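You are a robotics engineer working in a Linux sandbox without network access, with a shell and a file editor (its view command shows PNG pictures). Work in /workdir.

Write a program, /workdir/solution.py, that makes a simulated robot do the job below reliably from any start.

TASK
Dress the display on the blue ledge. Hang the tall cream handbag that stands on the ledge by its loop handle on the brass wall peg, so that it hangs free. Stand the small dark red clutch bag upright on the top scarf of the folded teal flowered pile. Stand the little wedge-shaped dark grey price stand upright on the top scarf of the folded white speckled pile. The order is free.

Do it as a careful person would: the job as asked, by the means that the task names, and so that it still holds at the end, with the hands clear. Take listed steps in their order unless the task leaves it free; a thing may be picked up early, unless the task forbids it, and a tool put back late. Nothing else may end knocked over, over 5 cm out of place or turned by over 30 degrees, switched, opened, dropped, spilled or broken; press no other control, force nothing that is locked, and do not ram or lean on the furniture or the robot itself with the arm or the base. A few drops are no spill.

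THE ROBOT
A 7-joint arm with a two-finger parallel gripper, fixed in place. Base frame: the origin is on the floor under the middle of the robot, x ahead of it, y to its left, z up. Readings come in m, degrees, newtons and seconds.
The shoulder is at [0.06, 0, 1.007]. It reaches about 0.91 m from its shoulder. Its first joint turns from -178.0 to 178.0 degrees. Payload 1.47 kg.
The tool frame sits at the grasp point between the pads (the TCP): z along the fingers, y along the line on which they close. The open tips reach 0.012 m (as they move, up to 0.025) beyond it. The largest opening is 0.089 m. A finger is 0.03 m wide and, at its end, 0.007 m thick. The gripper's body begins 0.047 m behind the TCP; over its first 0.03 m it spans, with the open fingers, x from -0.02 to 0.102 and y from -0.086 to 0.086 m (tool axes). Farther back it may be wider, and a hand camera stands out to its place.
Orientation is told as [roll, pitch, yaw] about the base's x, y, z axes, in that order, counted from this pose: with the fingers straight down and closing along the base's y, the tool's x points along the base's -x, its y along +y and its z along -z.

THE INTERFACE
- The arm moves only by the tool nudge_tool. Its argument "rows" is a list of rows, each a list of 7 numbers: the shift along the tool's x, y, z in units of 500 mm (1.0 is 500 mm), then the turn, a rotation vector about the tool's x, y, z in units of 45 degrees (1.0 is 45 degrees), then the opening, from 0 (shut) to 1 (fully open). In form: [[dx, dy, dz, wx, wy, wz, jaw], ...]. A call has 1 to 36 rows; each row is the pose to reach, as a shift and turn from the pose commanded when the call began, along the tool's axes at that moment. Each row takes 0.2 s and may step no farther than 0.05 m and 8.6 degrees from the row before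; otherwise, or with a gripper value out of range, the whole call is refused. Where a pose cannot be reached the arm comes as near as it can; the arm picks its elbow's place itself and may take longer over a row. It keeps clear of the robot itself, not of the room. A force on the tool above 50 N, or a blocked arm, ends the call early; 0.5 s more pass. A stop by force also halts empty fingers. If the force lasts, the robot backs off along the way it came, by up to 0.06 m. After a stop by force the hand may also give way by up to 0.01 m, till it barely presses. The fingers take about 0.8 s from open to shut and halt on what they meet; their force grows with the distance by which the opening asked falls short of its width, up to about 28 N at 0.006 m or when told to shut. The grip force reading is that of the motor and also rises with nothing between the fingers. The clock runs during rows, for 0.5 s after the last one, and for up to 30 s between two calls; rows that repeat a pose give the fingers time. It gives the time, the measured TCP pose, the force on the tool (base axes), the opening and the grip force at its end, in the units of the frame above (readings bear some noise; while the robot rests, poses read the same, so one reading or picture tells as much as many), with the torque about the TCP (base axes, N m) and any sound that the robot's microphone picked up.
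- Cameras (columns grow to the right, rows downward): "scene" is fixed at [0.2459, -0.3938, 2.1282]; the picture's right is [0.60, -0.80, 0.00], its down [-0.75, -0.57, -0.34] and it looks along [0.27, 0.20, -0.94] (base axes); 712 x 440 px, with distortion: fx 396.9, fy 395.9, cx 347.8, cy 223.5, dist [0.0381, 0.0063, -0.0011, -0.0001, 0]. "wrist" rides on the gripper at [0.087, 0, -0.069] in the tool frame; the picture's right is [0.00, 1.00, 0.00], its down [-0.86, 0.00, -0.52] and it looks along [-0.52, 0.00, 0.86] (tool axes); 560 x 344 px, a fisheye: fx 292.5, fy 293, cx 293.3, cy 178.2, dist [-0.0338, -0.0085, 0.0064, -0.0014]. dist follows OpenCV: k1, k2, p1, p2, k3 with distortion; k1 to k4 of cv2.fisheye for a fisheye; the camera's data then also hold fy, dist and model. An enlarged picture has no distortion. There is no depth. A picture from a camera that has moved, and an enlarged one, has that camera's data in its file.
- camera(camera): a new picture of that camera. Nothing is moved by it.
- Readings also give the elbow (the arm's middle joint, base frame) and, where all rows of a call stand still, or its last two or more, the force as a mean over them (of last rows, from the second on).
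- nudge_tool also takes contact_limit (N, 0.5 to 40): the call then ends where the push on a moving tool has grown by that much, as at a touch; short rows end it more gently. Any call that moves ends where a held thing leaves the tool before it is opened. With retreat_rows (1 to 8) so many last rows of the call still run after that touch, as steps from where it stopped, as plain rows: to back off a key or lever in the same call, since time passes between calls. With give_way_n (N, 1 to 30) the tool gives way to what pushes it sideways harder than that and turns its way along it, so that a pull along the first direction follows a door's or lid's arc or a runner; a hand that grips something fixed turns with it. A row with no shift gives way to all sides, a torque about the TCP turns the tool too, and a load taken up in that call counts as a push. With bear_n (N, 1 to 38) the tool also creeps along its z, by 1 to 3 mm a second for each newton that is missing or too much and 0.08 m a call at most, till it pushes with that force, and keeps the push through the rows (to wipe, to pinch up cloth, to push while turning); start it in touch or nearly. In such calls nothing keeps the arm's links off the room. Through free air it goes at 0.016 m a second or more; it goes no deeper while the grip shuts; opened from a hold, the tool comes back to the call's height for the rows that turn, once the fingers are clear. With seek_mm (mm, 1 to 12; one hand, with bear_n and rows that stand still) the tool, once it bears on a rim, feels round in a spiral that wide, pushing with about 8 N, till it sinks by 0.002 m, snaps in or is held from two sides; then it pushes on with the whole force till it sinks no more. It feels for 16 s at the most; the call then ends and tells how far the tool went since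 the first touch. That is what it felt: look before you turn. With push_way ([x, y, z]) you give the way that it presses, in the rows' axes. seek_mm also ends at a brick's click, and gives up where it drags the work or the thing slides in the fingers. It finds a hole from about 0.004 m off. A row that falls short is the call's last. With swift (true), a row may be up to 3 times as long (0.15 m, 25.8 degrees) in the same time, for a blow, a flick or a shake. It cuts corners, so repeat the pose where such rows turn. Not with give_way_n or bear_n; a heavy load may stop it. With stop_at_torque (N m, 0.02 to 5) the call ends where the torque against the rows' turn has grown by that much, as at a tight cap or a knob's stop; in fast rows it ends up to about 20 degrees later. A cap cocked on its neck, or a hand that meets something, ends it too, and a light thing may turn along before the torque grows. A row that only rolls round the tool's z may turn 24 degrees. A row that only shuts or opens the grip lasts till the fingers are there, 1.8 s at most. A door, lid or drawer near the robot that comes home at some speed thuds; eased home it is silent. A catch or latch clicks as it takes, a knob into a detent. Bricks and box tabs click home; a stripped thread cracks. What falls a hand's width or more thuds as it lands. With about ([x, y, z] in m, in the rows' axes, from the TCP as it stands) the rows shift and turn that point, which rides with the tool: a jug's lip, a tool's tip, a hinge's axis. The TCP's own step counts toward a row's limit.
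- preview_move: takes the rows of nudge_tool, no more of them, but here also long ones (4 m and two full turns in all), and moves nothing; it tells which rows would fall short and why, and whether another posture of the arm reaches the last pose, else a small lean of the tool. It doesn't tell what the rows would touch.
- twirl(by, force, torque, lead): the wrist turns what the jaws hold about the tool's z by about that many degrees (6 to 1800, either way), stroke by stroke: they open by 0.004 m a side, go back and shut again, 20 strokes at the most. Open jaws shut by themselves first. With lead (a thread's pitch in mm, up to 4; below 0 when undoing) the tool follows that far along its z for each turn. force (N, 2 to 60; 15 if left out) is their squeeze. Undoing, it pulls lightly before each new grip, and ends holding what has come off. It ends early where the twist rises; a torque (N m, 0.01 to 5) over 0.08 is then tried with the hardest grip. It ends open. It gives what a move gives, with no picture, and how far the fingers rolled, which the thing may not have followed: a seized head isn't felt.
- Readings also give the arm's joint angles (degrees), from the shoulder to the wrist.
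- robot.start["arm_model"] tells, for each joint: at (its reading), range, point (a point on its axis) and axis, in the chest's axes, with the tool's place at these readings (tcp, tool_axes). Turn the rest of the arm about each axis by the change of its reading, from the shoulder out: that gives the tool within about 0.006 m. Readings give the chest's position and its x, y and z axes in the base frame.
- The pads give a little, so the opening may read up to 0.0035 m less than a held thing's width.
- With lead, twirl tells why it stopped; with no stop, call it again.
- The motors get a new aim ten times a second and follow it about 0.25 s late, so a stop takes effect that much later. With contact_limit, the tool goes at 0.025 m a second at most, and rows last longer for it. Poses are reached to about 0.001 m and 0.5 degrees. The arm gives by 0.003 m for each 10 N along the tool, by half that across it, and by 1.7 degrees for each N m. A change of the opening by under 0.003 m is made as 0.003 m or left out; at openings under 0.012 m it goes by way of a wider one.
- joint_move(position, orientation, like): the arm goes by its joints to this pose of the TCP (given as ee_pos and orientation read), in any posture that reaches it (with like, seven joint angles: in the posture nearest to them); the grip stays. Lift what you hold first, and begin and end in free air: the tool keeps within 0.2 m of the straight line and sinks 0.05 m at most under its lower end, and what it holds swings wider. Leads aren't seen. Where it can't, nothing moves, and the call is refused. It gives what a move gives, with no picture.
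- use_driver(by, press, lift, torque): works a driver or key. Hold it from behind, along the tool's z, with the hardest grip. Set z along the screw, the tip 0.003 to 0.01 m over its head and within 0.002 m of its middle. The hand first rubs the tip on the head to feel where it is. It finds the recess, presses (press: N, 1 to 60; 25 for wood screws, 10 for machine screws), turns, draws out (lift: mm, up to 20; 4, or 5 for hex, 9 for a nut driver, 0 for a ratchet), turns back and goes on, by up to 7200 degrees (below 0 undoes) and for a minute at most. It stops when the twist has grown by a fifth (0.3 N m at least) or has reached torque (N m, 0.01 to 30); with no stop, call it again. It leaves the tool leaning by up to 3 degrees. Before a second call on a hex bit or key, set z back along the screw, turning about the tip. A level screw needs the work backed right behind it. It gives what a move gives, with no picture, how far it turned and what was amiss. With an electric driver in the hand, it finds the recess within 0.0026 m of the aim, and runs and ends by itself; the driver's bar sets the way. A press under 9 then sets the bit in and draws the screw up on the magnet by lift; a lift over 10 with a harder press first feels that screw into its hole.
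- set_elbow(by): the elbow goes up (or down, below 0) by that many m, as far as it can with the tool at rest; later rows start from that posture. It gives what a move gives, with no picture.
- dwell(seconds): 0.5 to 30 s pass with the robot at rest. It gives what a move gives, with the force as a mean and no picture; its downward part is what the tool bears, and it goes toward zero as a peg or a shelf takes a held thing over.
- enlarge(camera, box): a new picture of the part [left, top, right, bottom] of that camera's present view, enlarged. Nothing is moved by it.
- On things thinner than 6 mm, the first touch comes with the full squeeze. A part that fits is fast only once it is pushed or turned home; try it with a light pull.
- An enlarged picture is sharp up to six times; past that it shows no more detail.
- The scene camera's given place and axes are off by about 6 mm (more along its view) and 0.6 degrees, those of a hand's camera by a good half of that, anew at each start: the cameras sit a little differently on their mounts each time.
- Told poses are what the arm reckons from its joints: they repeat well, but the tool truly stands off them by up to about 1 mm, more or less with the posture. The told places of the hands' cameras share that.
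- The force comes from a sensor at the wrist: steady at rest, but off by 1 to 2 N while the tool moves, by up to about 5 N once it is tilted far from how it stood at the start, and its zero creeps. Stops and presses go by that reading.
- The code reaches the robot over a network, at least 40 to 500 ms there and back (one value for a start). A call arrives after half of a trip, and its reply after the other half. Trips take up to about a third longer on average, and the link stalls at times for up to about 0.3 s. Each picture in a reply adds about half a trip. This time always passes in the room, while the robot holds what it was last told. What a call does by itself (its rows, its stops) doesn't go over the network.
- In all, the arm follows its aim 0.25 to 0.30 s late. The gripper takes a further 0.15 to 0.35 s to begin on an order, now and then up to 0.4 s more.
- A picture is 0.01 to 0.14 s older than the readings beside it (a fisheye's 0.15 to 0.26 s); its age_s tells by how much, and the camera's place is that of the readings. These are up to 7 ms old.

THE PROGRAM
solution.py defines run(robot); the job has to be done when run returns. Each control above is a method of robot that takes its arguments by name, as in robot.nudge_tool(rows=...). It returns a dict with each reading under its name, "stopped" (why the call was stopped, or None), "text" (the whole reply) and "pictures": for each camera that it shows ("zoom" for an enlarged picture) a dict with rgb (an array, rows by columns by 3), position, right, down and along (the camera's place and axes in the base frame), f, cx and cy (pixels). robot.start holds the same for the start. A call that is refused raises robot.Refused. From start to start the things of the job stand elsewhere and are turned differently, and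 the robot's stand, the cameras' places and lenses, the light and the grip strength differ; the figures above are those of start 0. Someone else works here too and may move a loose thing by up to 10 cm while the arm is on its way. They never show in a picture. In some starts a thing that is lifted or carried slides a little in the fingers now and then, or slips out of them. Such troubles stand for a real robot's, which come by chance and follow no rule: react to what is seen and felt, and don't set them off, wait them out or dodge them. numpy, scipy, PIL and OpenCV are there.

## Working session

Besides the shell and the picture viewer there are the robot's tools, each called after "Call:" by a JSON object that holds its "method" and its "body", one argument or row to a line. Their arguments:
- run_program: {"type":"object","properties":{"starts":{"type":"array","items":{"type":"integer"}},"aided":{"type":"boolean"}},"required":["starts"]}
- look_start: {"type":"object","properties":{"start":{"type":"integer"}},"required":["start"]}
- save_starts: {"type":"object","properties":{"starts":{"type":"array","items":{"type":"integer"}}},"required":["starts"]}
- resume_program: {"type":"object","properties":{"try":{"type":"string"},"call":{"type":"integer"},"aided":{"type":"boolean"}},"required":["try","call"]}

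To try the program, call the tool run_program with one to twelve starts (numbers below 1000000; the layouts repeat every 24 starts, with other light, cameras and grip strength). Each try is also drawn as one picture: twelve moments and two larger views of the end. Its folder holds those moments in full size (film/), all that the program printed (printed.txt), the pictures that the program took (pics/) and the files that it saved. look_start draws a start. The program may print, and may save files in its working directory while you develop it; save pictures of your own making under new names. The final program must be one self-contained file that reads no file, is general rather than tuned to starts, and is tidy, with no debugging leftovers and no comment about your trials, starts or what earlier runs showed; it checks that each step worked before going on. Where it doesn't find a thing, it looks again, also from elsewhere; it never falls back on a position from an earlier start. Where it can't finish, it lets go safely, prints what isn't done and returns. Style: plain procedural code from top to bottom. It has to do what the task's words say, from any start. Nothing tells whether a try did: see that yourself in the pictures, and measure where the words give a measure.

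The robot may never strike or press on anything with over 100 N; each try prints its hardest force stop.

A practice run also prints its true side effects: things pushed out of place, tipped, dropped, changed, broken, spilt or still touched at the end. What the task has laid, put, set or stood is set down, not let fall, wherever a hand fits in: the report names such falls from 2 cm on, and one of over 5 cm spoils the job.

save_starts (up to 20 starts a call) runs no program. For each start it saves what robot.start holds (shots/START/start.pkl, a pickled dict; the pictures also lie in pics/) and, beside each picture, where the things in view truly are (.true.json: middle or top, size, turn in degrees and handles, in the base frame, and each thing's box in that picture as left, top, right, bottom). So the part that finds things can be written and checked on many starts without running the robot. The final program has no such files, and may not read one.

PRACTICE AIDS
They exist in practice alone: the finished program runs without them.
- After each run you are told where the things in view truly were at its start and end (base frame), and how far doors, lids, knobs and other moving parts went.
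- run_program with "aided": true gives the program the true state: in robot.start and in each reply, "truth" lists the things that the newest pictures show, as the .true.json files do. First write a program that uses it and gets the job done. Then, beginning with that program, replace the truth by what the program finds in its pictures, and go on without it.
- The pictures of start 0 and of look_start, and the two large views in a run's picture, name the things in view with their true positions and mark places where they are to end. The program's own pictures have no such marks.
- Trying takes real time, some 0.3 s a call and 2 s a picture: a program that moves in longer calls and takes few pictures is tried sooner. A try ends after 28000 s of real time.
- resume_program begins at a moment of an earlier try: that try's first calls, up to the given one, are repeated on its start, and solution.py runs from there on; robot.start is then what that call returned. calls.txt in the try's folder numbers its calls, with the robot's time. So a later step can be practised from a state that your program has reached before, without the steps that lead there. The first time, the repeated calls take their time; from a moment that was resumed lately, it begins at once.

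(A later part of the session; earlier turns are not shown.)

```bash
cd /workdir && ls && wc -l src/*.py && cat build.sh && cat src/d_see.py
```

```text
__pycache__
build.sh
colstat.py
doubts.py
ex
exp.py
kin.py
lib.py
mont.py
pics
runs
shots
slips.py
smoke.py
solution.py
src
src_v042
src_v1
start0
summ.py
t1.py
t2.py
t3.py
t4.py
tab.py
tf.py
tledge.py
tlog.py
tplan.py
traise.py
tsee.py
tvis.py
v
  290 src/a_model.py
  255 src/b_plan.py
   41 src/c_move.py
  391 src/d_see.py
  365 src/e_job.py
   21 src/x_jm.py
   61 src/x_log.py
   20 src/x_survey.py
   46 src/x_try.py
 1490 total
#!/bin/bash
cd /workdir; cat src/a_model.py src/b_plan.py src/c_move.py src/d_see.py src/e_job.py > solution.py
[ "$1" = final ] || cat src/x_log.py >> solution.py
python3 -m py_compile solution.py && wc -l solution.py

# ---------------------------------------------------------------- seeing

def surface(rings):
    """The edges of the closed surface through rings of points: middle, vector and the normals of the two faces."""
    rings = np.array(rings, float)
    rings = np.concatenate([rings[:1] * 0 + rings[0].mean(0), rings, rings[:1] * 0 + rings[-1].mean(0)])
    beside = np.roll(rings, -1, 1)
    normals = unit(np.cross(beside[1:] - rings[:-1], rings[1:] - beside[:-1]))
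    edges = np.concatenate([np.stack(group, 2).reshape(-1, 4, 3) for group in (
        (rings[1:-1], beside[1:-1], normals[:-1], normals[1:]),
        (rings[1:-2], rings[2:-1], normals[1:-1], np.roll(normals[1:-1], 1, 1)))])
    longest = np.ptp(rings.reshape(-1, 3), axis=0).max() / 9
    pieces = []
    for a, b, first, second in edges:
        count = int(np.ceil(np.linalg.norm(b - a) / longest))
        pieces += [(a + (b - a) * (k + 0.5) / count, (b - a) / count, first, second) for k in range(count)]
    return np.array(pieces)


def stack(levels):
    """Level rings with cut corners, from rows of (z, half length, half width, corner cut)."""
    return [[(sx * (a - cx * cut), sy * (b - cy * cut), z) for sx, sy, cx, cy in (
        (1, 1, 0, 1), (1, 1, 1, 0), (-1, 1, 1, 0), (-1, 1, 0, 1), (-1, -1, 0, 1), (-1, -1, 1, 0), (1, -1, 1, 0), (1, -1, 0, 1))]
        for z, a, b, cut in levels]


def slab(a, b, height):
    return [[(a, b, z), (-a, b, z), (-a, -b, z), (a, -b, z)] for z in (0, height)]


def rod(start, end, radius):
    start, end = np.array(start, float), np.array(end, float)
    side = unit(np.cross(end - start, (0.3, 1, 0.2)))
    ring = spin(unit(end - start), np.arange(10) * np.pi / 5) @ side * radius
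    return [start + ring, end + ring]


def strap():
    """Cross sections along the handbag's handle, which is half an ellipse."""
    rings = []
    for angle in np.linspace(0, np.pi, 11):
        cos, sin = np.cos(angle), np.sin(angle)
        middle = np.array([0.0312 * cos, 0, 0.272 + (HANDLE_TOP - HANDLE_STRAP / 2 - 0.272) * sin])
        out = unit(np.array([cos / 0.0312, 0, sin / 0.077])) * HANDLE_STRAP / 2
        rings.append([middle + a * out + (0, b, 0) for a, b in ((1, 0.002), (-1, 0.002), (-1, -0.002), (1, -0.002))])
    return rings


def finger(side):
    """Cross sections along the end of an open finger, in the tool frame."""
    sections = [(-0.022, 0.015, 0.053), (0.001, 0.015, 0.053), (0.009, 0.015, 0.0515), (0.012, 0.0125, 0.0515)]
    return [[(x, side * y, z) for x, y in ((a, b), (-a, b), (-a, 0.0445), (a, 0.0445))[::side]] for z, a, b in sections]


PARTS = {
    "handbag": [stack([(0, 0.091, 0.034, 0.012), (0.04, 0.096, 0.038, 0.014), (0.12, 0.093, 0.035, 0.013),
                       (0.2, 0.081, 0.025, 0.01), (0.269, 0.06, 0.012, 0.005)]), strap()],
    "clutch": [stack([(0, 0.084, 0.031, 0.01), (0.02, 0.086, 0.033, 0.01), (0.06, 0.077, 0.026, 0.009), (0.1, 0.054, 0.01, 0.004)])],
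    "stand": [[[(x, 0.0297, 0), (x, 0, 0.032), (x, -0.0297, 0)] for x in (-0.033, 0.033)]],
    "teal": [slab(0.086, 0.066, 0.04)],
    "white": [slab(0.065, 0.055, 0.02)],
    "dark scarf": [slab(0.075, 0.075, 0.008)],
    "rack": [np.add(stack([(0.087, 0.053, 0.019, 0.001), (0.23, 0.052, 0.017, 0.001), (0.258, 0.051, 0.006, 0.001)]), (-0.087, 0, 0)),
             rod((0, 0, 0), (0, 0, 0.008), 0.036)],
    "peg": [rod((0, 0, 0), (PEG_LENGTH, 0, 0), PEG_RADIUS)],
    "fingers": [finger(1), finger(-1)],
}
OUTLINE = {name: np.concatenate([surface(part) for part in parts]) for name, parts in PARTS.items()}
CORE = {name: OUTLINE[name][::len(OUTLINE[name]) // 24, 0] * 0.65 + 0.35 * np.mean(parts[0], (0, 1))
        for name, parts in PARTS.items()}
SLOPES = np.array([[(x, side * 0.0297 * (1 - up), 0.032 * up) for x in np.linspace(-0.027, 0.027, 5) for up in np.linspace(0.14, 0.86, 4)]
                   for side in (1, -1)])
SLOPE_NORMALS = unit(np.array([(0, 0.032, 0.0297), (0, -0.032, 0.0297)]))


def project(view, points):
    """Column and row of base points in a picture."""
    x, y, z = np.moveaxis((points - view["position"]) @ view["axes"].T, -1, 0)
    k = view.get("dist", np.zeros(5))
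    if view.get("model") == "fisheye":
        radius = np.hypot(x, y) + 1e-9
        angle = np.arctan2(radius, z)
        square = np.minimum(angle, 1.3) ** 2
        scale = angle / radius * (1 + square * (k[0] + square * (k[1] + square * (k[2] + square * k[3]))))
    else:
        z = np.maximum(z, 1e-3)
        square = np.minimum((x * x + y * y) / (z * z), 2)
        scale = (1 + square * (k[0] + square * (k[1] + square * k[4]))) / z
    return x * scale * view["f"] + view["cx"], y * scale * view.get("fy", view["f"]) + view["cy"]


def sample(view, image, points):
    """The values of an image at base points; zero outside it."""
    shape = points.shape[:-1]
    count = int(np.prod(shape))
    columns, rows = [np.resize(np.float32(v).ravel(), (count // 1000 + 1, 1000)) for v in project(view, points)]
    values = cv2.remap(image, columns, rows, cv2.INTER_LINEAR)
    return values.reshape(-1, *image.shape[2:])[:count].reshape(*shape, *image.shape[2:])


def above(values, level, softness):
    return 0.5 + 0.5 * np.tanh((values - level) / softness)


def colour_maps(rgb):
    """For each thing: how much each pixel looks like it, and a map that steps up by about 1 across its outline.

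    Colours count against the furniture's blue in the same picture, which takes out the light and the cast."""
    log = np.log(cv2.GaussianBlur(np.float32(rgb), (0, 0), 0.7) + 10)
    colour = np.dstack([log[..., 0] - log[..., 2], log[..., 1] - (log[..., 0] + log[..., 2]) / 2, log.mean(2)])
    blue = colour[::3, ::3].reshape(-1, 3)
    blue = blue[blue[:, 2] > 3.6]
    blue = blue[blue[:, 0] < np.median(blue[:, 0])]
    warm, green, light = np.moveaxis(colour - np.float32([*np.median(blue[:, :2], 0), np.percentile(blue[:, 2], 80)]), 2, 0)
    slopes = np.gradient(cv2.GaussianBlur(colour, (0, 0), 1.2), axis=(0, 1))
    smooth = above(0.07, np.linalg.norm(np.dstack(slopes), axis=2), 0.035)
    plain = above(0.13, np.abs(green - 0.04), 0.04)
    other = np.maximum(above(warm, 0.3, 0.1), above(np.abs(green), 0.11, 0.04))
    cream = above(warm, 0.33, 0.1) * above(0.9, warm, 0.1) * plain * above(light, -1.0, 0.2)
    red = above(0.3 * warm - green, 0.22, 0.1) * above(-0.05, green, 0.05) * above(0, light, 0.2)
    brass = above(warm, 0.45, 0.15) * above(green, 0.04, 0.05)
    fiery = above(warm, 0.8, 0.2)
    grey = above(warm, 0.11, 0.05) * above(0.75, warm, 0.1) * plain
    white = above(warm, 0.22, 0.08) * plain * above(light, 0.05, 0.15)
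    dark = grey * above(-0.15, light, 0.2)
    teal = np.minimum(cv2.GaussianBlur(above(green, 0.12, 0.04), (0, 0), 6) * 4, 1)
    flowered = cv2.morphologyEx(above(np.abs(green - 0.02), 0.11, 0.04), cv2.MORPH_CLOSE, np.ones((9, 9), np.uint8))
    maps = {"handbag": (cream, cream), "clutch": (red, red), "peg": (brass, brass), "rack": (fiery, fiery),
            "stand": (grey * smooth * above(light, -1.05, 0.15) * above(0.5, light, 0.2), 3 * warm, 4 * green, 2 * light),
            "facets": (grey * above(0.5, light, 0.2), warm, 1.5 * green, light),
            "teal": (teal, flowered), "white": (white, white), "dark scarf": (dark, np.maximum(dark, other)),
            "fingers": (plain, -1.5 * light), "ledge": (1 - other, 3 * light - 3 * warm)}
    return {name: np.dstack(layers).astype(np.float32) for name, layers in maps.items()}


def contrast(inner, outer):
    """The step between two readings of a colour map. With several layers, a difference of any kind counts."""
    steps = inner[..., 1:] - outer[..., 1:]
    return steps[..., 0] if steps.shape[-1] == 1 else np.linalg.norm(steps, axis=-1)


def mount(view):
    """Put a wrist picture's camera where it truly sits on the hand."""
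    axes, fault = view["tool"][1], state["camera fault"]
    view["position"] = view["told"][0] + axes @ fault[:3]
    view["axes"] = view["told"][1] @ Rotation.from_rotvec(axes @ fault[3:]).as_matrix().T


def make_view(picture, reading):
    """A picture with its colour maps, and with what the robot itself hides marked as unseen."""
    view = dict(picture, position=np.array(picture["position"]), tool=tool_frame(reading),
                axes=np.array([picture["right"], picture["down"], picture["along"]]))
    view["told"] = view["position"], view["axes"]
    view["on hand"] = np.linalg.norm(view["position"] - view["tool"][0]) < 0.15
    if view["on hand"]:
        mount(view)
    view["maps"] = colour_maps(picture["rgb"])
    seen = np.uint8(cv2.blur(picture["rgb"].max(2), (9, 9)) > 9)
    seen[:2], seen[-2:], seen[:, :2], seen[:, -2:] = 0, 0, 0, 0
    balls = tool_balls(reading["opening"])
    centres = ball_centres(np.array([reading["joint angles"]]) * DEG, balls)[0]
    for centre, radius in zip(centres, np.r_[ARM_BALLS[:, 4], balls[:, 3]] + (0.005 if view["on hand"] else 0.015)):
        way = centre - view["position"]
        if way @ view["axes"][2] > radius:
            rim = centre + spin(unit(way), np.arange(12) * np.pi / 6) @ unit(np.cross(way, view["axes"][0])) * radius
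            cv2.fillConvexPoly(seen, np.int32(np.clip(project(view, rim), -3000, 3000)).T.copy(), 0)
    view["seen"] = np.float32(seen)
    return view


def silhouette(name, poses, view, creases=False):
    """Points on a thing's outline as a camera sees it: their pose's number, place, way outward, length and pixel size."""
    middle, vector, first, second = OUTLINE[name].transpose(1, 0, 2)
    axes = thing_axes(poses)
    eye = ((view["position"] - poses[:, :3])[:, None] @ axes)[:, 0]
    facing = [eye @ normal.T > (middle * normal).sum(1) for normal in (first, second)]
    which, edge = np.nonzero(facing[0] | facing[1] if creases else facing[0] != facing[1])
    sight = middle[edge] - eye[which]
    distance = np.linalg.norm(sight, axis=1)
    out = np.cross(vector[edge], sight)
    length = np.linalg.norm(out, axis=1) / distance ** 2 * view["f"]
    out = unit(out) * np.sign((out * (first + second)[edge]).sum(1, keepdims=True))
    points, out = np.einsum("nij,knj->kni", axes[which], np.stack([middle[edge], out]))
    return which, points + poses[which, :3], out, length, distance / view["f"]


def match(name, poses, view, gap):
    """For poses of a thing: how well its outline and colour fit a picture (up to 1), and the share of it in sight.

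    The picture is read at the given distance to either side of the outline."""
    if name == "stand" and on_dark_scarf(poses[:, :3]).mean() > 0.5:
        return match_facets(poses, view, gap)
    image = view["maps"][name]
    which, points, out, length, pixel = silhouette(name, poses, view)
    out = out * np.maximum(gap, 2 * pixel)[:, None]
    probes = np.stack([points - out, points + out])
    inner, outer = sample(view, image, probes)
    seen = length * sample(view, view["seen"], probes).min(0)
    step = np.tanh(1.5 * contrast(inner, outer))
    total, shown, fit = [np.bincount(which, values, len(poses)) for values in (length, seen, seen * step)]
    core = CORE[name] @ thing_axes(poses).transpose(0, 2, 1) + poses[:, None, :3]
    visible = sample(view, view["seen"], core) + 1e-3
    colour = (sample(view, image, core)[..., 0] * visible).sum(1) / visible.sum(1)
    return fit / (shown + 1e-9) * (0.15 + 0.85 * colour), shown / (total + 1e-9)


def on_dark_scarf(places):
    scarf = state["things"].get("dark scarf", np.zeros(6))
    return np.abs(to_local(scarf, places)[..., :2]).max(-1) < 0.08


def match_facets(poses, view, gap):
    """Like match, for the price stand against its own colour: there it shows only by its straight edges and even slopes."""
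    image, axes = view["maps"]["facets"], thing_axes(poses)
    which, points, out, length, pixel = silhouette("stand", poses, view, True)
    along, size = unit(np.cross(out, points - view["position"])), np.maximum(0.8 * gap, 1.5 * pixel)[:, None]
    probes = np.array([[points + size * (a * out + b * along) for b in (1, -1)] for a in (1, -1)])
    values, seen = sample(view, image, probes)[..., 1:], length * sample(view, view["seen"], probes).min((0, 1))
    across, beside = [np.linalg.norm(np.diff(values, axis=axis), axis=-1).min((0, 1)) for axis in (0, 1)]
    step = np.maximum(across - beside, 0) / (across + beside + 0.04)
    total, shown, fit = [np.bincount(which, weights, len(poses)) for weights in (length, seen, seen * step)]
    slopes = np.einsum("nij,fkj->nfki", axes, SLOPES) + poses[:, None, None, :3]
    values = sample(view, image, slopes)
    even = values[..., 0] / (1 + ((values - np.median(values, 2, keepdims=True))[..., 1:] ** 2).sum(3) / 0.15 ** 2)
    facing = (unit(view["position"] - slopes) * np.einsum("nij,fj->nfi", axes, SLOPE_NORMALS)[:, :, None]).sum(3)
    weights = np.maximum(facing, 0) * sample(view, view["seen"], slopes)
    return 1.9 * fit / (shown + 1e-9) * (even * weights).sum((1, 2)) / (weights.sum((1, 2)) + 0.1), shown / (total + 1e-9)


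def match_all(name, poses, views, gap):
    fits, shares = np.transpose([match(name, poses, view, gap) for view in views], (1, 0, 2))
    return (fits * shares).sum(0) / (shares.sum(0) + 0.25)


def climb(score, start, spread, generations=10):
    """The best parameters near a start, by drawing trials and narrowing in on the best ones."""
    elite = np.array([start], float)
    spread = np.array(spread, float)
    for _ in range(generations):
        trials = np.vstack([elite[:1], elite.mean(0) + spread * state["dice"].standard_normal((48, len(spread)))])
        scores = score(trials)
        elite = trials[np.argsort(-scores)[:8]]
        spread = 0.4 * spread + 0.65 * elite.std(0)
    return elite[0], scores.max()


def refine(name, pose, views, free, gaps=(0.006, 0.003)):
    """Fit a thing's pose to pictures, coarse to fine. free gives each parameter's play per metre of the gap."""
    for gap in gaps:
        pose, score = climb(lambda poses: match_all(name, poses, views, gap), pose, np.multiply(free, 1.3 * gap), 7)
    return pose, score


def edge_offsets(name, pose, view, reach):
    """How a thing's edges in a picture lie off its outline, looked for up to reach pixels away.

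    Gives the offsets in pixels, their weights, and their rates of change with the pose and with the camera's fault."""
    _, points, out, length, pixel = silhouette(name, pose[None], view)
    shifts = np.arange(-reach - 1, reach + 1.1, 0.5)
    probes = points + np.multiply.outer(shifts, out * pixel[:, None])
    values = sample(view, view["maps"][name], probes)
    shifts, steps = shifts[1:-1], contrast(values[:-2], values[2:])
    peaks = np.maximum(steps - 0.6 * steps.max(0), 0) + 1e-9
    offsets = shifts @ peaks / peaks.sum(0)
    weights = np.sqrt(length) * np.clip(4 * steps.max(0) - 0.25, 0, 1) / (1 + (2 * offsets / reach) ** 4)
    if name != "fingers":
        weights *= sample(view, view["seen"], probes).min(0)
    moves = np.array([to_base(pose + 1e-5 * change, to_local(pose, points)) - points for change in np.eye(6)]) / 1e-5
    by_camera = -np.c_[out @ view["tool"][1], np.cross(points - view["position"], out) @ view["tool"][1]]
    return offsets, weights, (moves * out).sum(2).T / pixel[:, None], by_camera / pixel[:, None]


def adjust(poses, views, free, calibrate=False):
    """Move things' poses till their outlines lie on the edges in wrist pictures; free tells which parameters may move.

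    To calibrate, the camera's fault is fitted along with them, and the open fingers count as a known thing."""
    poses = dict(poses)
    for reach in (7, 5, 4, 3, 3, 3):
        play = np.r_[np.repeat([0.003, 0.006], 3) * calibrate, np.ravel([free[name] for name in poses]) * 0.01]
        normal, pull = np.eye(len(play)), np.zeros(len(play))
        pull[:6] = -state["camera fault"] / (play[:6] + 1e-9) * calibrate
        for view in views:
            fingers = np.r_[view["tool"][0], Rotation.from_matrix(view["tool"][1]).as_euler("ZYX")]
            for k, (name, pose) in enumerate(list(poses.items()) + [("fingers", fingers)] * calibrate):
                offsets, weights, by_pose, by_camera = edge_offsets(name, pose, view, reach)
                rates = np.zeros((len(offsets), len(play) + 6))
                rates[:, :6], rates[:, 6 * k + 6:6 * k + 12] = by_camera, by_pose
                rates = rates[:, :-6] * play
                normal += 0.1 * (rates.T * weights) @ rates
                pull += 0.1 * (rates.T * weights) @ offsets
        change = (np.linalg.solve(normal, pull) * play).reshape(-1, 6)
        state["camera fault"] = state["camera fault"] + change[0]
        poses = {name: pose + step for (name, pose), step in zip(poses.items(), change[1:])}
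        for view in views:
            mount(view)
    return poses


def ledge_lines():
    """Points on the ledge's borders, and the way from each into its top."""
    lines = [((0, y, 0), (1, 0, 0)) for y in np.linspace(-0.72, 0.2, 32)]
    lines += [((x, -0.738, 0), (0, 1, 0)) for x in np.linspace(0.02, 0.4, 20)]
    lines += [((0.423, y, 0), (-1, 0, 0)) for y in np.linspace(-0.7, 0.2, 16)]
    lines += [((x, 0.235, 0), (0, -1, 0)) for x in np.linspace(0.08, 0.4, 12)]
    return np.transpose(lines, (1, 0, 2))


def match_ledge(poses, views, gap):
    """How well poses of the ledge fit: its top is blue, and lighter than what lies beyond its borders."""
    points, inward = ledge_lines()
    top = np.stack(np.meshgrid((0.27, 0.38), np.linspace(-0.7, 0.2, 8), 0), -1).reshape(-1, 3)
    local = np.vstack([points + gap * inward, points - gap * inward, top])
    places = local @ thing_axes(poses).transpose(0, 2, 1) + poses[:, None, :3]
    score = 0
    for view in views:
        values, seen = sample(view, view["maps"]["ledge"], places), sample(view, view["seen"], places)
        inner, outer, rest = np.split(values, [len(points), 2 * len(points)], 1)
        both = np.minimum(*np.split(seen[:, :2 * len(points)], 2, 1))
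        score += (np.tanh(np.abs(inner[..., 1] - outer[..., 1]) * 1.5) * inner[..., 0] * both).mean(1) + 0.3 * rest[..., 0].mean(1)
    return score / len(views)


def fit_ledge(views, pose):
    for gap in (0.016, 0.008):
        pose, score = climb(lambda poses: match_ledge(poses, views, gap), pose, np.array([1, 1.5, 0, 2, 0, 0]) * gap, 7)
    return pose, score


def find_ledge(views):
    """The ledge's pose, searched for all round the front of the robot.

    Its front edge runs on into the next bay, so the things that are on it tell which stretch is meant."""
    yaw, ahead, aside = np.reshape(np.meshgrid(np.arange(-100, 101, 4) * DEG, np.arange(0.28, 0.62, 0.025),
                                               np.arange(-0.25, 0.45, 0.04)), (3, -1))
    poses = np.zeros((len(yaw), 6))
    poses[:, 0], poses[:, 1] = ahead * np.cos(yaw) - aside * np.sin(yaw), ahead * np.sin(yaw) + aside * np.cos(yaw)
    poses[:, 2], poses[:, 3] = LEDGE_HEIGHT, yaw
    scores = np.concatenate([match_ledge(part, views, 0.025) for part in np.array_split(poses, 10)])
    pose = max([fit_ledge(views, pose) for pose in distinct(poses, scores, 8, 0.06)], key=lambda fit: fit[1])[0]
    strip = grid(pose, np.arange(0.05, 0.38, 0.012), np.arange(-1.3, 0.8, 0.012), [0])
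    shifts = np.arange(-0.5, 0.5, 0.01)
    poses = np.c_[grid(pose, [0], shifts, [0]), np.tile(pose[3:], (len(shifts), 1))]
    scores = match_ledge(poses, views, 0.012)
    for name in ("teal", "handbag"):
        along = to_local(pose, search(name, views, strip, stances(name, 0), STANDING)[0][:3])[1] - shifts
        scores += 0.15 * ((along > -0.68) & (along < 0.21))
    return fit_ledge(views, poses[np.argmax(scores)])[0]


def distinct(poses, scores, count, apart):
    """The best poses that differ from each other."""
    poses, best = poses[np.argsort(-scores)], []
    while len(poses) and len(best) < count:
        best.append(poses[0])
        offset = poses - poses[0]
        poses = poses[np.maximum(np.linalg.norm(offset[:, :3], axis=1), 0.05 * np.abs(offset[:, 3:]).max(1)) > apart]
    return best


def stances(name, roll):
    """Poses of a thing resting over the origin, rolled by some degrees and turned every way."""
    corners, poses = np.concatenate(PARTS[name][0]), []
    for yaw in np.arange(0, 360 if roll else 180, 15):
        pose = DEG * np.array([0, 0, 0, yaw, 0, roll])
        points = to_base(pose, corners)
        poses.append(pose - [*points[:, :2].mean(0), points[:, 2].min(), 0, 0, 0])
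    return np.array(poses)


def search(name, views, places, turns, free):
    """The best fit of a thing, and how good it is, among poses over the origin (turns) shifted to some places."""
    middle = to_base(turns[0], np.mean(PARTS[name][0], (0, 1)))
    probes = places[:, None] + middle + 0.007 * np.r_[np.eye(3), -np.eye(3)]
    seen = [sample(view, view["seen"], probes) for view in views]
    colour = sum(s * sample(view, view["maps"][name], probes)[..., 0] for s, view in zip(seen, views)) / (sum(seen) + 0.3)
    places = places[np.argsort(-colour.mean(1))[:700 if name == "stand" else 220]]
    poses = (np.c_[places, np.zeros((len(places), 3))][:, None] + turns).reshape(-1, 6)
    scores = np.concatenate([match_all(name, part, views, 0.007) for part in np.array_split(poses, len(poses) // 500 + 1)])
    return max([refine(name, pose, views, free) for pose in distinct(poses, scores, 6, 0.02)], key=lambda fit: fit[1])


def tag_shown(pose, views):
    """How far pictures speak for the clutch bag's price tag hanging where a pose has it, less what speaks against it."""
    patch = np.stack(np.meshgrid((0.02, 0.027, 0.034), -0.032, (0.04, 0.05, 0.06)), -1).reshape(-1, 3)
    points, total = to_base(pose, [patch * [1, 0.8, 1], patch * [-1, 1, 1]]), 0
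    for view in views:
        facing = unit(to_local(pose, view["position"]) - patch[4]) @ [0, -0.98, 0.2]
        plain, tag = sample(view, view["maps"]["clutch"], points)[..., 0].mean(1)
        total += max(facing - 0.15, 0) * sample(view, view["seen"], points).min() * plain * (0.6 * plain - tag)
    return total
```

```bash
cd /workdir && cat src/e_job.py
```

```text
# ---------------------------------------------------------------- finding the things

# Hand poses for pictures, in the ledge's frame: (x, y, z, heading, lean in degrees).
SURVEY = [(0.0, -0.44, 0.4, -30, 42), (0.0, -0.38, 0.43, 32, 48), (-0.02, -0.22, 0.42, 30, 85), (0.03, 0.0, 0.5, 10, 68),
          (-0.04, -0.06, 0.46, 15, 46), (0.03, -0.2, 0.42, -5, 48)]
STANDING = (1, 1, 0, 12, 0, 0)
FALLEN = (1, 1, 0.7, 5, 1, 4)
FALLEN_ROLLS = {"handbag": (20, 35, 55, 90), "clutch": (98,)}
FREE = {"rack": (1, 1, 0, 0, 0, 0), "peg": (1, 1, 1, 0, 0, 0)}
TALL = ("handbag", "clutch", "rack")
GOOD_FIT = {"handbag": 0.22, "clutch": 0.28, "stand": 0.45, "teal": 0.17, "white": 0.3, "dark scarf": 0.2, "rack": 0.13, "peg": 0.25}
CAMERA_PLACE = np.array([0.087, 0, -0.069])
CAMERA_ALONG = np.array([-0.52, 0, 0.86])


def look():
    return make_view(state["robot"].camera(camera="wrist")["pictures"]["wrist"], state["now"])


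def play(name, pose):
    """Which parameters of a thing's pose are free, and by how much."""
    return FREE.get(name, STANDING if upright(pose) else FALLEN)


def grid(pose, xs, ys, zs):
    return to_base(pose, np.stack(np.meshgrid(xs, ys, zs), -1).reshape(-1, 3))


def resting_places(name):
    """Where a thing's foot may be: on the ledge, on a scarf or under the peg."""
    things = state["things"]
    if name == "peg":
        return grid(things["ledge"], [0.425 - PEG_LENGTH], np.arange(-0.24, 0.22, 0.006), np.arange(0.3, 0.55, 0.006))
    places = grid(things["ledge"], np.arange(0.01, 0.42, 0.012), np.arange(-0.73, 0.22, 0.012), [0])
    if name not in SUPPORT:
        return places
    for scarf in [scarf for scarf in PILE_HEIGHT if scarf in things]:
        inside = (np.abs(to_local(things[scarf], places)[:, :2]) < BOXES[scarf][0][1:4:2]).all(1)
        places[inside, 2] += PILE_HEIGHT[scarf]
    if name == "handbag" and "peg" in things:
        places = np.vstack([places, grid(things["peg"], np.arange(0, 0.14, 0.01), [0], [HANGING])])
    return places


def past(views, name):
    """The views with the parts left out that the tall things, other than the named one, take up."""
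    result = []
    for view in views:
        seen = view["seen"].copy()
        for other in [other for other in TALL if other != name and other in state["things"]]:
            for part in PARTS[other]:
                corners = to_base(state["things"][other], np.concatenate(part))
                corners = corners[unit(corners - view["position"]) @ view["axes"][2] > 0.1]
                if len(corners) > 2:
                    cv2.fillConvexPoly(seen, cv2.convexHull(np.int32(np.column_stack(project(view, corners)))), 0)
        result.append(dict(view, seen=seen))
    return result


def find(name, views):
    """A thing's pose in some pictures, upright or fallen toward its -y, or None."""
    places = resting_places(name)
    if name == "stand":
        return find_stand(views, places)
    if name not in TALL:
        views = past(views, name)
    turns = state["things"]["ledge"][None] * [0, 0, 0, 1, 0, 0] if name in FREE else stances(name, 0)
    pose, fit = search(name, views, places, turns, FREE.get(name, STANDING))
    for roll in FALLEN_ROLLS.get(name, ()) if fit < 2 * GOOD_FIT[name] else ():
        other, other_fit = search(name, views, places, stances(name, roll), FALLEN)
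        if other_fit > fit + 0.05 and not upright(other):
            pose, fit = other, other_fit
    if fit > GOOD_FIT[name] and (name != "peg" or sum(fit_at(name, pose, view)[0] > 0.15 for view in views) > 1):
        return pose
    return None


def find_stand(views, places):
    """The price stand can fade into the ledge and has the dark scarf's colour, so a weak fit is checked from close by."""
    turns, on_scarf = stances("stand", 0), on_dark_scarf(places)
    pose, fit = search("stand", past(views, "stand"), places[~on_scarf], turns, STANDING)
    if fit > 0.57 and not on_dark_scarf(pose[:3]):
        return pose
    spots = [(pose, 0.6)] if fit > 0.35 else []
    if on_scarf.any():
        spots.append((state["things"]["dark scarf"], 0.53))
    for spot, needed in spots:
        close = look_closely(spot)
        if close:
            views += close
            near = places[np.argsort(np.linalg.norm(places - spot[:3], axis=1))[:250]]
            pose, fit = search("stand", past(close, "stand"), near, turns, STANDING)
            if fit > needed:
                return pose
    return None


def look_closely(pose):
    """Up to three pictures of a place from close by."""
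    views, way_out = [], np.arctan2(pose[1], pose[0])
    go_home(FULL_OPENING)
    for turn, lean, height in ((-35, 35, 0.11), (0, 20, 0.11), (35, 35, 0.11), (20, 45, 0.15), (-20, 45, 0.15), (0, 40, 0.2)):
        if len(views) < 3 and go(np.array([*pose[:2], pose[2] + height, way_out + turn * DEG, lean * DEG, 0]), FULL_OPENING):
            views.append(look())
    return views


def fit_at(name, pose, view):
    """How well a picture shows a thing within a few mm of a pose, and the share of it in sight."""
    fits, shares = match(name, pose + state["dice"].uniform(-0.005, 0.005, (60, 6)) * play(name, pose), view, 0.004)
    return fits.max(), np.median(shares)


def still_there(name, between_fingers=False):
    """Whether a thing stands where it was found, by a new picture. A doubt that a survey has since laid is not raised again."""
    pose = state["things"][name]
    fit, share = fit_at(name, pose, look())
    needed = 0.24 if between_fingers else 1.1 * GOOD_FIT[name]  # the hand's shadow dulls the fit
    if fit > needed or share < 0.25 or any(np.abs(doubt - pose[:3]).max() < 0.01 for doubt in state["doubts"]):
        return True
    state["doubts"].append(pose[:3])
    return False


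def survey():
    """Look the ledge over from several sides and bring the things' poses up to date. Returns the names not seen."""
    things, views = state["things"], []
    for x, y, z, heading, lean in SURVEY:
        hand = np.r_[to_base(things["ledge"], [x, y, z]), things["ledge"][3] + heading * DEG, lean * DEG, 0]
        if go(hand + state["dice"].uniform(-0.015, 0.015, 6) * [1, 1, 0.5, 4, 4, 0], FULL_OPENING):
            views.append(look())
    views, first = views or [look()], "peg" not in things
    if first:
        views += state["start views"]
        things["ledge"] = fit_ledge(views, things["ledge"])[0]
    covered = [SUPPORT[name] for name in SUPPORT if name in things and over_support(name)]
    fixed = covered + [name for name in FREE if name in things]
    names = [name for name in ("rack", "peg", "teal", "white", "handbag", "clutch", "dark scarf", "stand") if name not in fixed]
    found = {}
    for name in names:
        pose = find(name, views)
        if pose is not None:
            things[name] = found[name] = pose
    if "clutch" in found and upright(found["clutch"]):
        found["clutch"] = max((found["clutch"], found["clutch"] + [0, 0, 0, np.pi, 0, 0]),
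                              key=lambda pose: tag_shown(pose, past(views, "clutch")))
    sharp = {name: pose for name, pose in found.items() if name in TALL or not on_dark_scarf(pose[:3])}
    things.update(adjust(sharp, views, {name: play(name, pose) for name, pose in sharp.items()}, first))
    return [name for name in names if name not in found]


def over_support(name):
    things = state["things"]
    return SUPPORT[name] in things and np.linalg.norm(things[name][:2] - things[SUPPORT[name]][:2]) < 0.13


def in_place(name):
    """Whether a thing was last seen upright at its goal."""
    things = state["things"]
    if name not in things or SUPPORT[name] not in things or not upright(things[name]):
        return False
    x, y, z = to_local(things[SUPPORT[name]], things[name][:3])
    if name == "handbag":
        return x > -0.005 and abs(y) < 0.03 and abs(z - HANGING) < 0.02
    return abs(x) < 0.032 and abs(y) < 0.028 and abs(z - PILE_HEIGHT[SUPPORT[name]]) < 0.008


# ---------------------------------------------------------------- handling

def go(hand, opening):
    """Bring the empty hand to a pose through free air, if need be by way of the home pose. Tells whether it got there."""
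    (home, postures), balls = state["home"], tool_balls(opening)
    way = route(joints_now(), hand_now(), hand, balls, state["things"])
    if way:
        return travel(way[0], opening)
    for posture in postures:
        way = route(posture, home, hand, balls, state["things"])
        if way:
            return go_home(opening) and take_posture(home, posture) and travel(way[0], opening)
    return False


def go_home(opening):
    """Back to the home pose with the elbow up; the last part goes by the joints. Tells whether it got there."""
    (home, postures), balls, room = state["home"], tool_balls(opening), without(state["things"], "robot")
    for _ in range(6):
        if np.abs(joints_now() - postures[0]).max() < 4 * DEG:
            return True
        for share in (1, 0.7, 0.4, 0):
            way = route(joints_now(), hand_now(), home + (share - 1) * (home - hand_now()), balls, state["things"])
            if way and room_left(line(way[1], postures[0], 12)[0], balls, room).min() > (0 if share == 1 else 0.25):
                if travel(way[0], opening) and take_posture(home, postures[0]):
                    return True
                break
        edge_out(opening)
    return False


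def edge_out(opening):
    """A short guarded step that gains room and leads toward the home pose."""
    paths = line(hand_now(), hand_now() + state["dice"].uniform(-0.04, 0.04, (200, 6)) * [1, 1, 1, 4, 3, 0], 5)
    costs = judge(joints_now(), paths, tool_balls(opening), state["things"], True)[0]
    costs += 3 * np.linalg.norm(paths[:, -1, :3] - state["home"][0][:3], axis=1)
    travel(paths[np.argmin(costs)], opening, 0.4, contact_limit=4)


def holding():
    return state["now"]["opening"] > 0.003


def approach(name, path, opening):
    """Run along a path to a thing, with a look at it from the last place that has it in view. Tells whether all is well."""
    pose, axes = state["things"][name], hand_axes(path)
    sight = to_base(pose, [0, 0, 0.7 * BOXES[name][-1][5]]) - path[:, :3] - axes @ CAMERA_PLACE
    last = max(np.flatnonzero((unit(sight) * (axes @ CAMERA_ALONG)).sum(1) > np.cos(24 * DEG)), default=len(path) - 1)
    return travel(path[:last + 1], opening) and still_there(name) and travel(path[last:], opening)


def pick_up(name, way):
    """Go to a thing, make sure that it has not been moved meanwhile and grip it. Returns the load, or None."""
    pose, opening, choice = state["things"][name], APPROACH_OPENING[name], way["choice"]
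    grasp = grasp_pose(pose, pose[3] + choice[0], choice)
    if not approach(name, way["path"], opening):
        return None
    if travel([grasp], opening, contact_limit=5) and (name == "handbag" or still_there(name, True)):
        if HELD_OPENING[name][0] < set_jaws(0)["opening"] < HELD_OPENING[name][1]:
            return name, held_pose(name, pose, choice[0]), grasp
        set_jaws(opening)
    travel(way["path"][-1:], opening, 0.4)
    return None


def carry(load, hand):
    """Bring a load to a hand pose. Tells whether it got there, still held."""
    for _ in range(6):
        way = carry_route(joints_now(), hand_now(), hand, load)
        if way and travel(way[0], 0, 0.45):
            return holding()
        set_jaws(0)
        if not holding():
            return False
    return False


def lower(depth):
    """Lower a load till something bears it. Tells whether that happened."""
    target = shifted(hand_now(), up=-depth)
    while not travel([target], 0, 0.3, contact_limit=3.5) and holding():
        if "left the tool" not in (state["now"]["stopped"] or ""):
            return True
    return False


def thread(before, over):
    """Pass the handle's loop over the peg and lower it onto it, trying to either side if it meets the tip."""
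    for aside in (0, 0.008, -0.008):
        offset = np.r_[thing_axes(state["things"]["peg"])[:, 1] * aside, 0, 0, 0]
        travel([before + offset], 0, 0.3)
        if holding() and travel([over + offset], 0, contact_limit=3):
            if lower(THREAD_DROP):
                return True
            if holding():
                travel([over + offset], 0, 0.3)
        if not holding():
            return False
        travel([before + offset], 0, 0.3)
    return False


def load_pose(load):
    """Where a load is now, if it has stayed put in the fingers."""
    _, pose, grasp = load
    hand = hand_now()
    turn = hand_axes(hand) @ hand_axes(grasp).T
    return np.r_[hand[:3] + turn @ (pose[:3] - grasp[:3]), Rotation.from_matrix(turn @ thing_axes(pose)).as_euler("ZYX")]


def let_go(load):
    """Open the fingers as far as needed and draw the hand back."""
    name = load[0]
    state["things"][name] = load_pose(load)
    opening = min(state["now"]["opening"] + 0.028, FULL_OPENING)
    if not holding():  # it slipped out and lies somewhere below
        state["things"][name][2], opening = LEDGE_HEIGHT, 0
    set_jaws(opening)
    travel([shifted(hand_now(), *RETREAT[name])], opening, 0.4)


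def make_move(way):
    """Take a thing to a planned place; if that fails, it is put back where it stood."""
    name = way["name"]
    load = pick_up(name, way)
    if load is None:
        return
    poses = set_down_poses(name, way["goal"], way["choice"])
    lifted = shifted(load[2], up=LIFT[name])
    travel([lifted], 0, 0.3)
    there = holding() and carry(load, poses[0])
    if there:
        there = still_there("peg") and thread(*poses[1:3]) if on_peg(name, way["goal"]) else lower(LIFT[name] + 0.012)
    if not there and holding():
        carry(load, lifted)
        lower(0.15)
    let_go(load)


def make_shift(way):
    """Raise a fallen bag about the edge of its base, or press on the price stand and tow it; then let go."""
    name, hands, opening = way["name"], way["hands"], way["opening"]
    if not approach(name, way["path"], opening):
        return
    travel(hands[:1], opening, contact_limit=5)
    if np.linalg.norm(hand_now()[:3] - hands[0, :3]) < 0.008:
        if name == "stand":
            travel(hands[1:], opening, 0.25, bear_n=5, push_way=(-hand_axes(hands[0])[2]).tolist())
            state["things"][name] = goal_pose(name, way["goal"])
        elif set_jaws(0) and holding():
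            travel(hands[1:], 0, 0.35)
            lower(0.03)
            state["things"][name] = goal_pose(name, way["goal"])
        set_jaws(opening)
    travel([shifted(hand_now(), 0, 0.006), shifted(hand_now(), -0.06, 0.006)], opening, 0.25)


def secure_handbag():
    """If the handbag hangs at the very tip of the peg, push it farther on, with a finger tip on each leg of its handle."""
    peg, opening = state["things"]["peg"], 0.034
    depth = to_local(peg, state["things"]["handbag"][:3])[0]
    before, after = [np.r_[to_base(peg, [x - tip_reach(opening), 0, -0.002]), peg[3], 80 * DEG, 0] for x in (-0.05, 0.042)]
    if depth > 0.025 or not go(before, opening):
        return False
    travel([after], opening, contact_limit=8)
    travel([before], opening, 0.4)
    return True


def run(robot):
    start = robot.start
    state.clear()
    state.update({"robot": robot, "now": start, "dice": np.random.default_rng(0), "camera fault": np.zeros(6),
                  "doubts": [], "dead ends": 0, "bumps": 0})
    learn_arm(start)
    views = [make_view(start["pictures"][camera], start) for camera in ("wrist", "scene")]
    state["start views"] = views[:1]
    state["things"] = {"robot": np.zeros(6), "ledge": find_ledge(views)}
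    home, postures = state["home"] = home_pose()
    go_home(FULL_OPENING)

    todo, idle = list(SUPPORT), 0
    for rounds_left in range(19, -1, -1):
        unseen = survey()
        todo = [name for name in SUPPORT if name in unseen or not in_place(name)]
        if rounds_left and "handbag" not in todo and secure_handbag():
            continue
        at_home = go_home(FULL_OPENING)
        if not todo or not rounds_left or idle == 3 or state["bumps"] > 1:
            break
        way = at_home and next_move([name for name in todo if not {name, SUPPORT[name]} & set(unseen)])
        idle = 0 if way else idle + 1
        if way and take_posture(home, postures[way["posture"]]):
            (make_shift if "hands" in way else make_move)(way)
            go_home(state["now"]["opening"])
    print("Not done: " + ", ".join(todo) if todo else "The display is dressed.")
```

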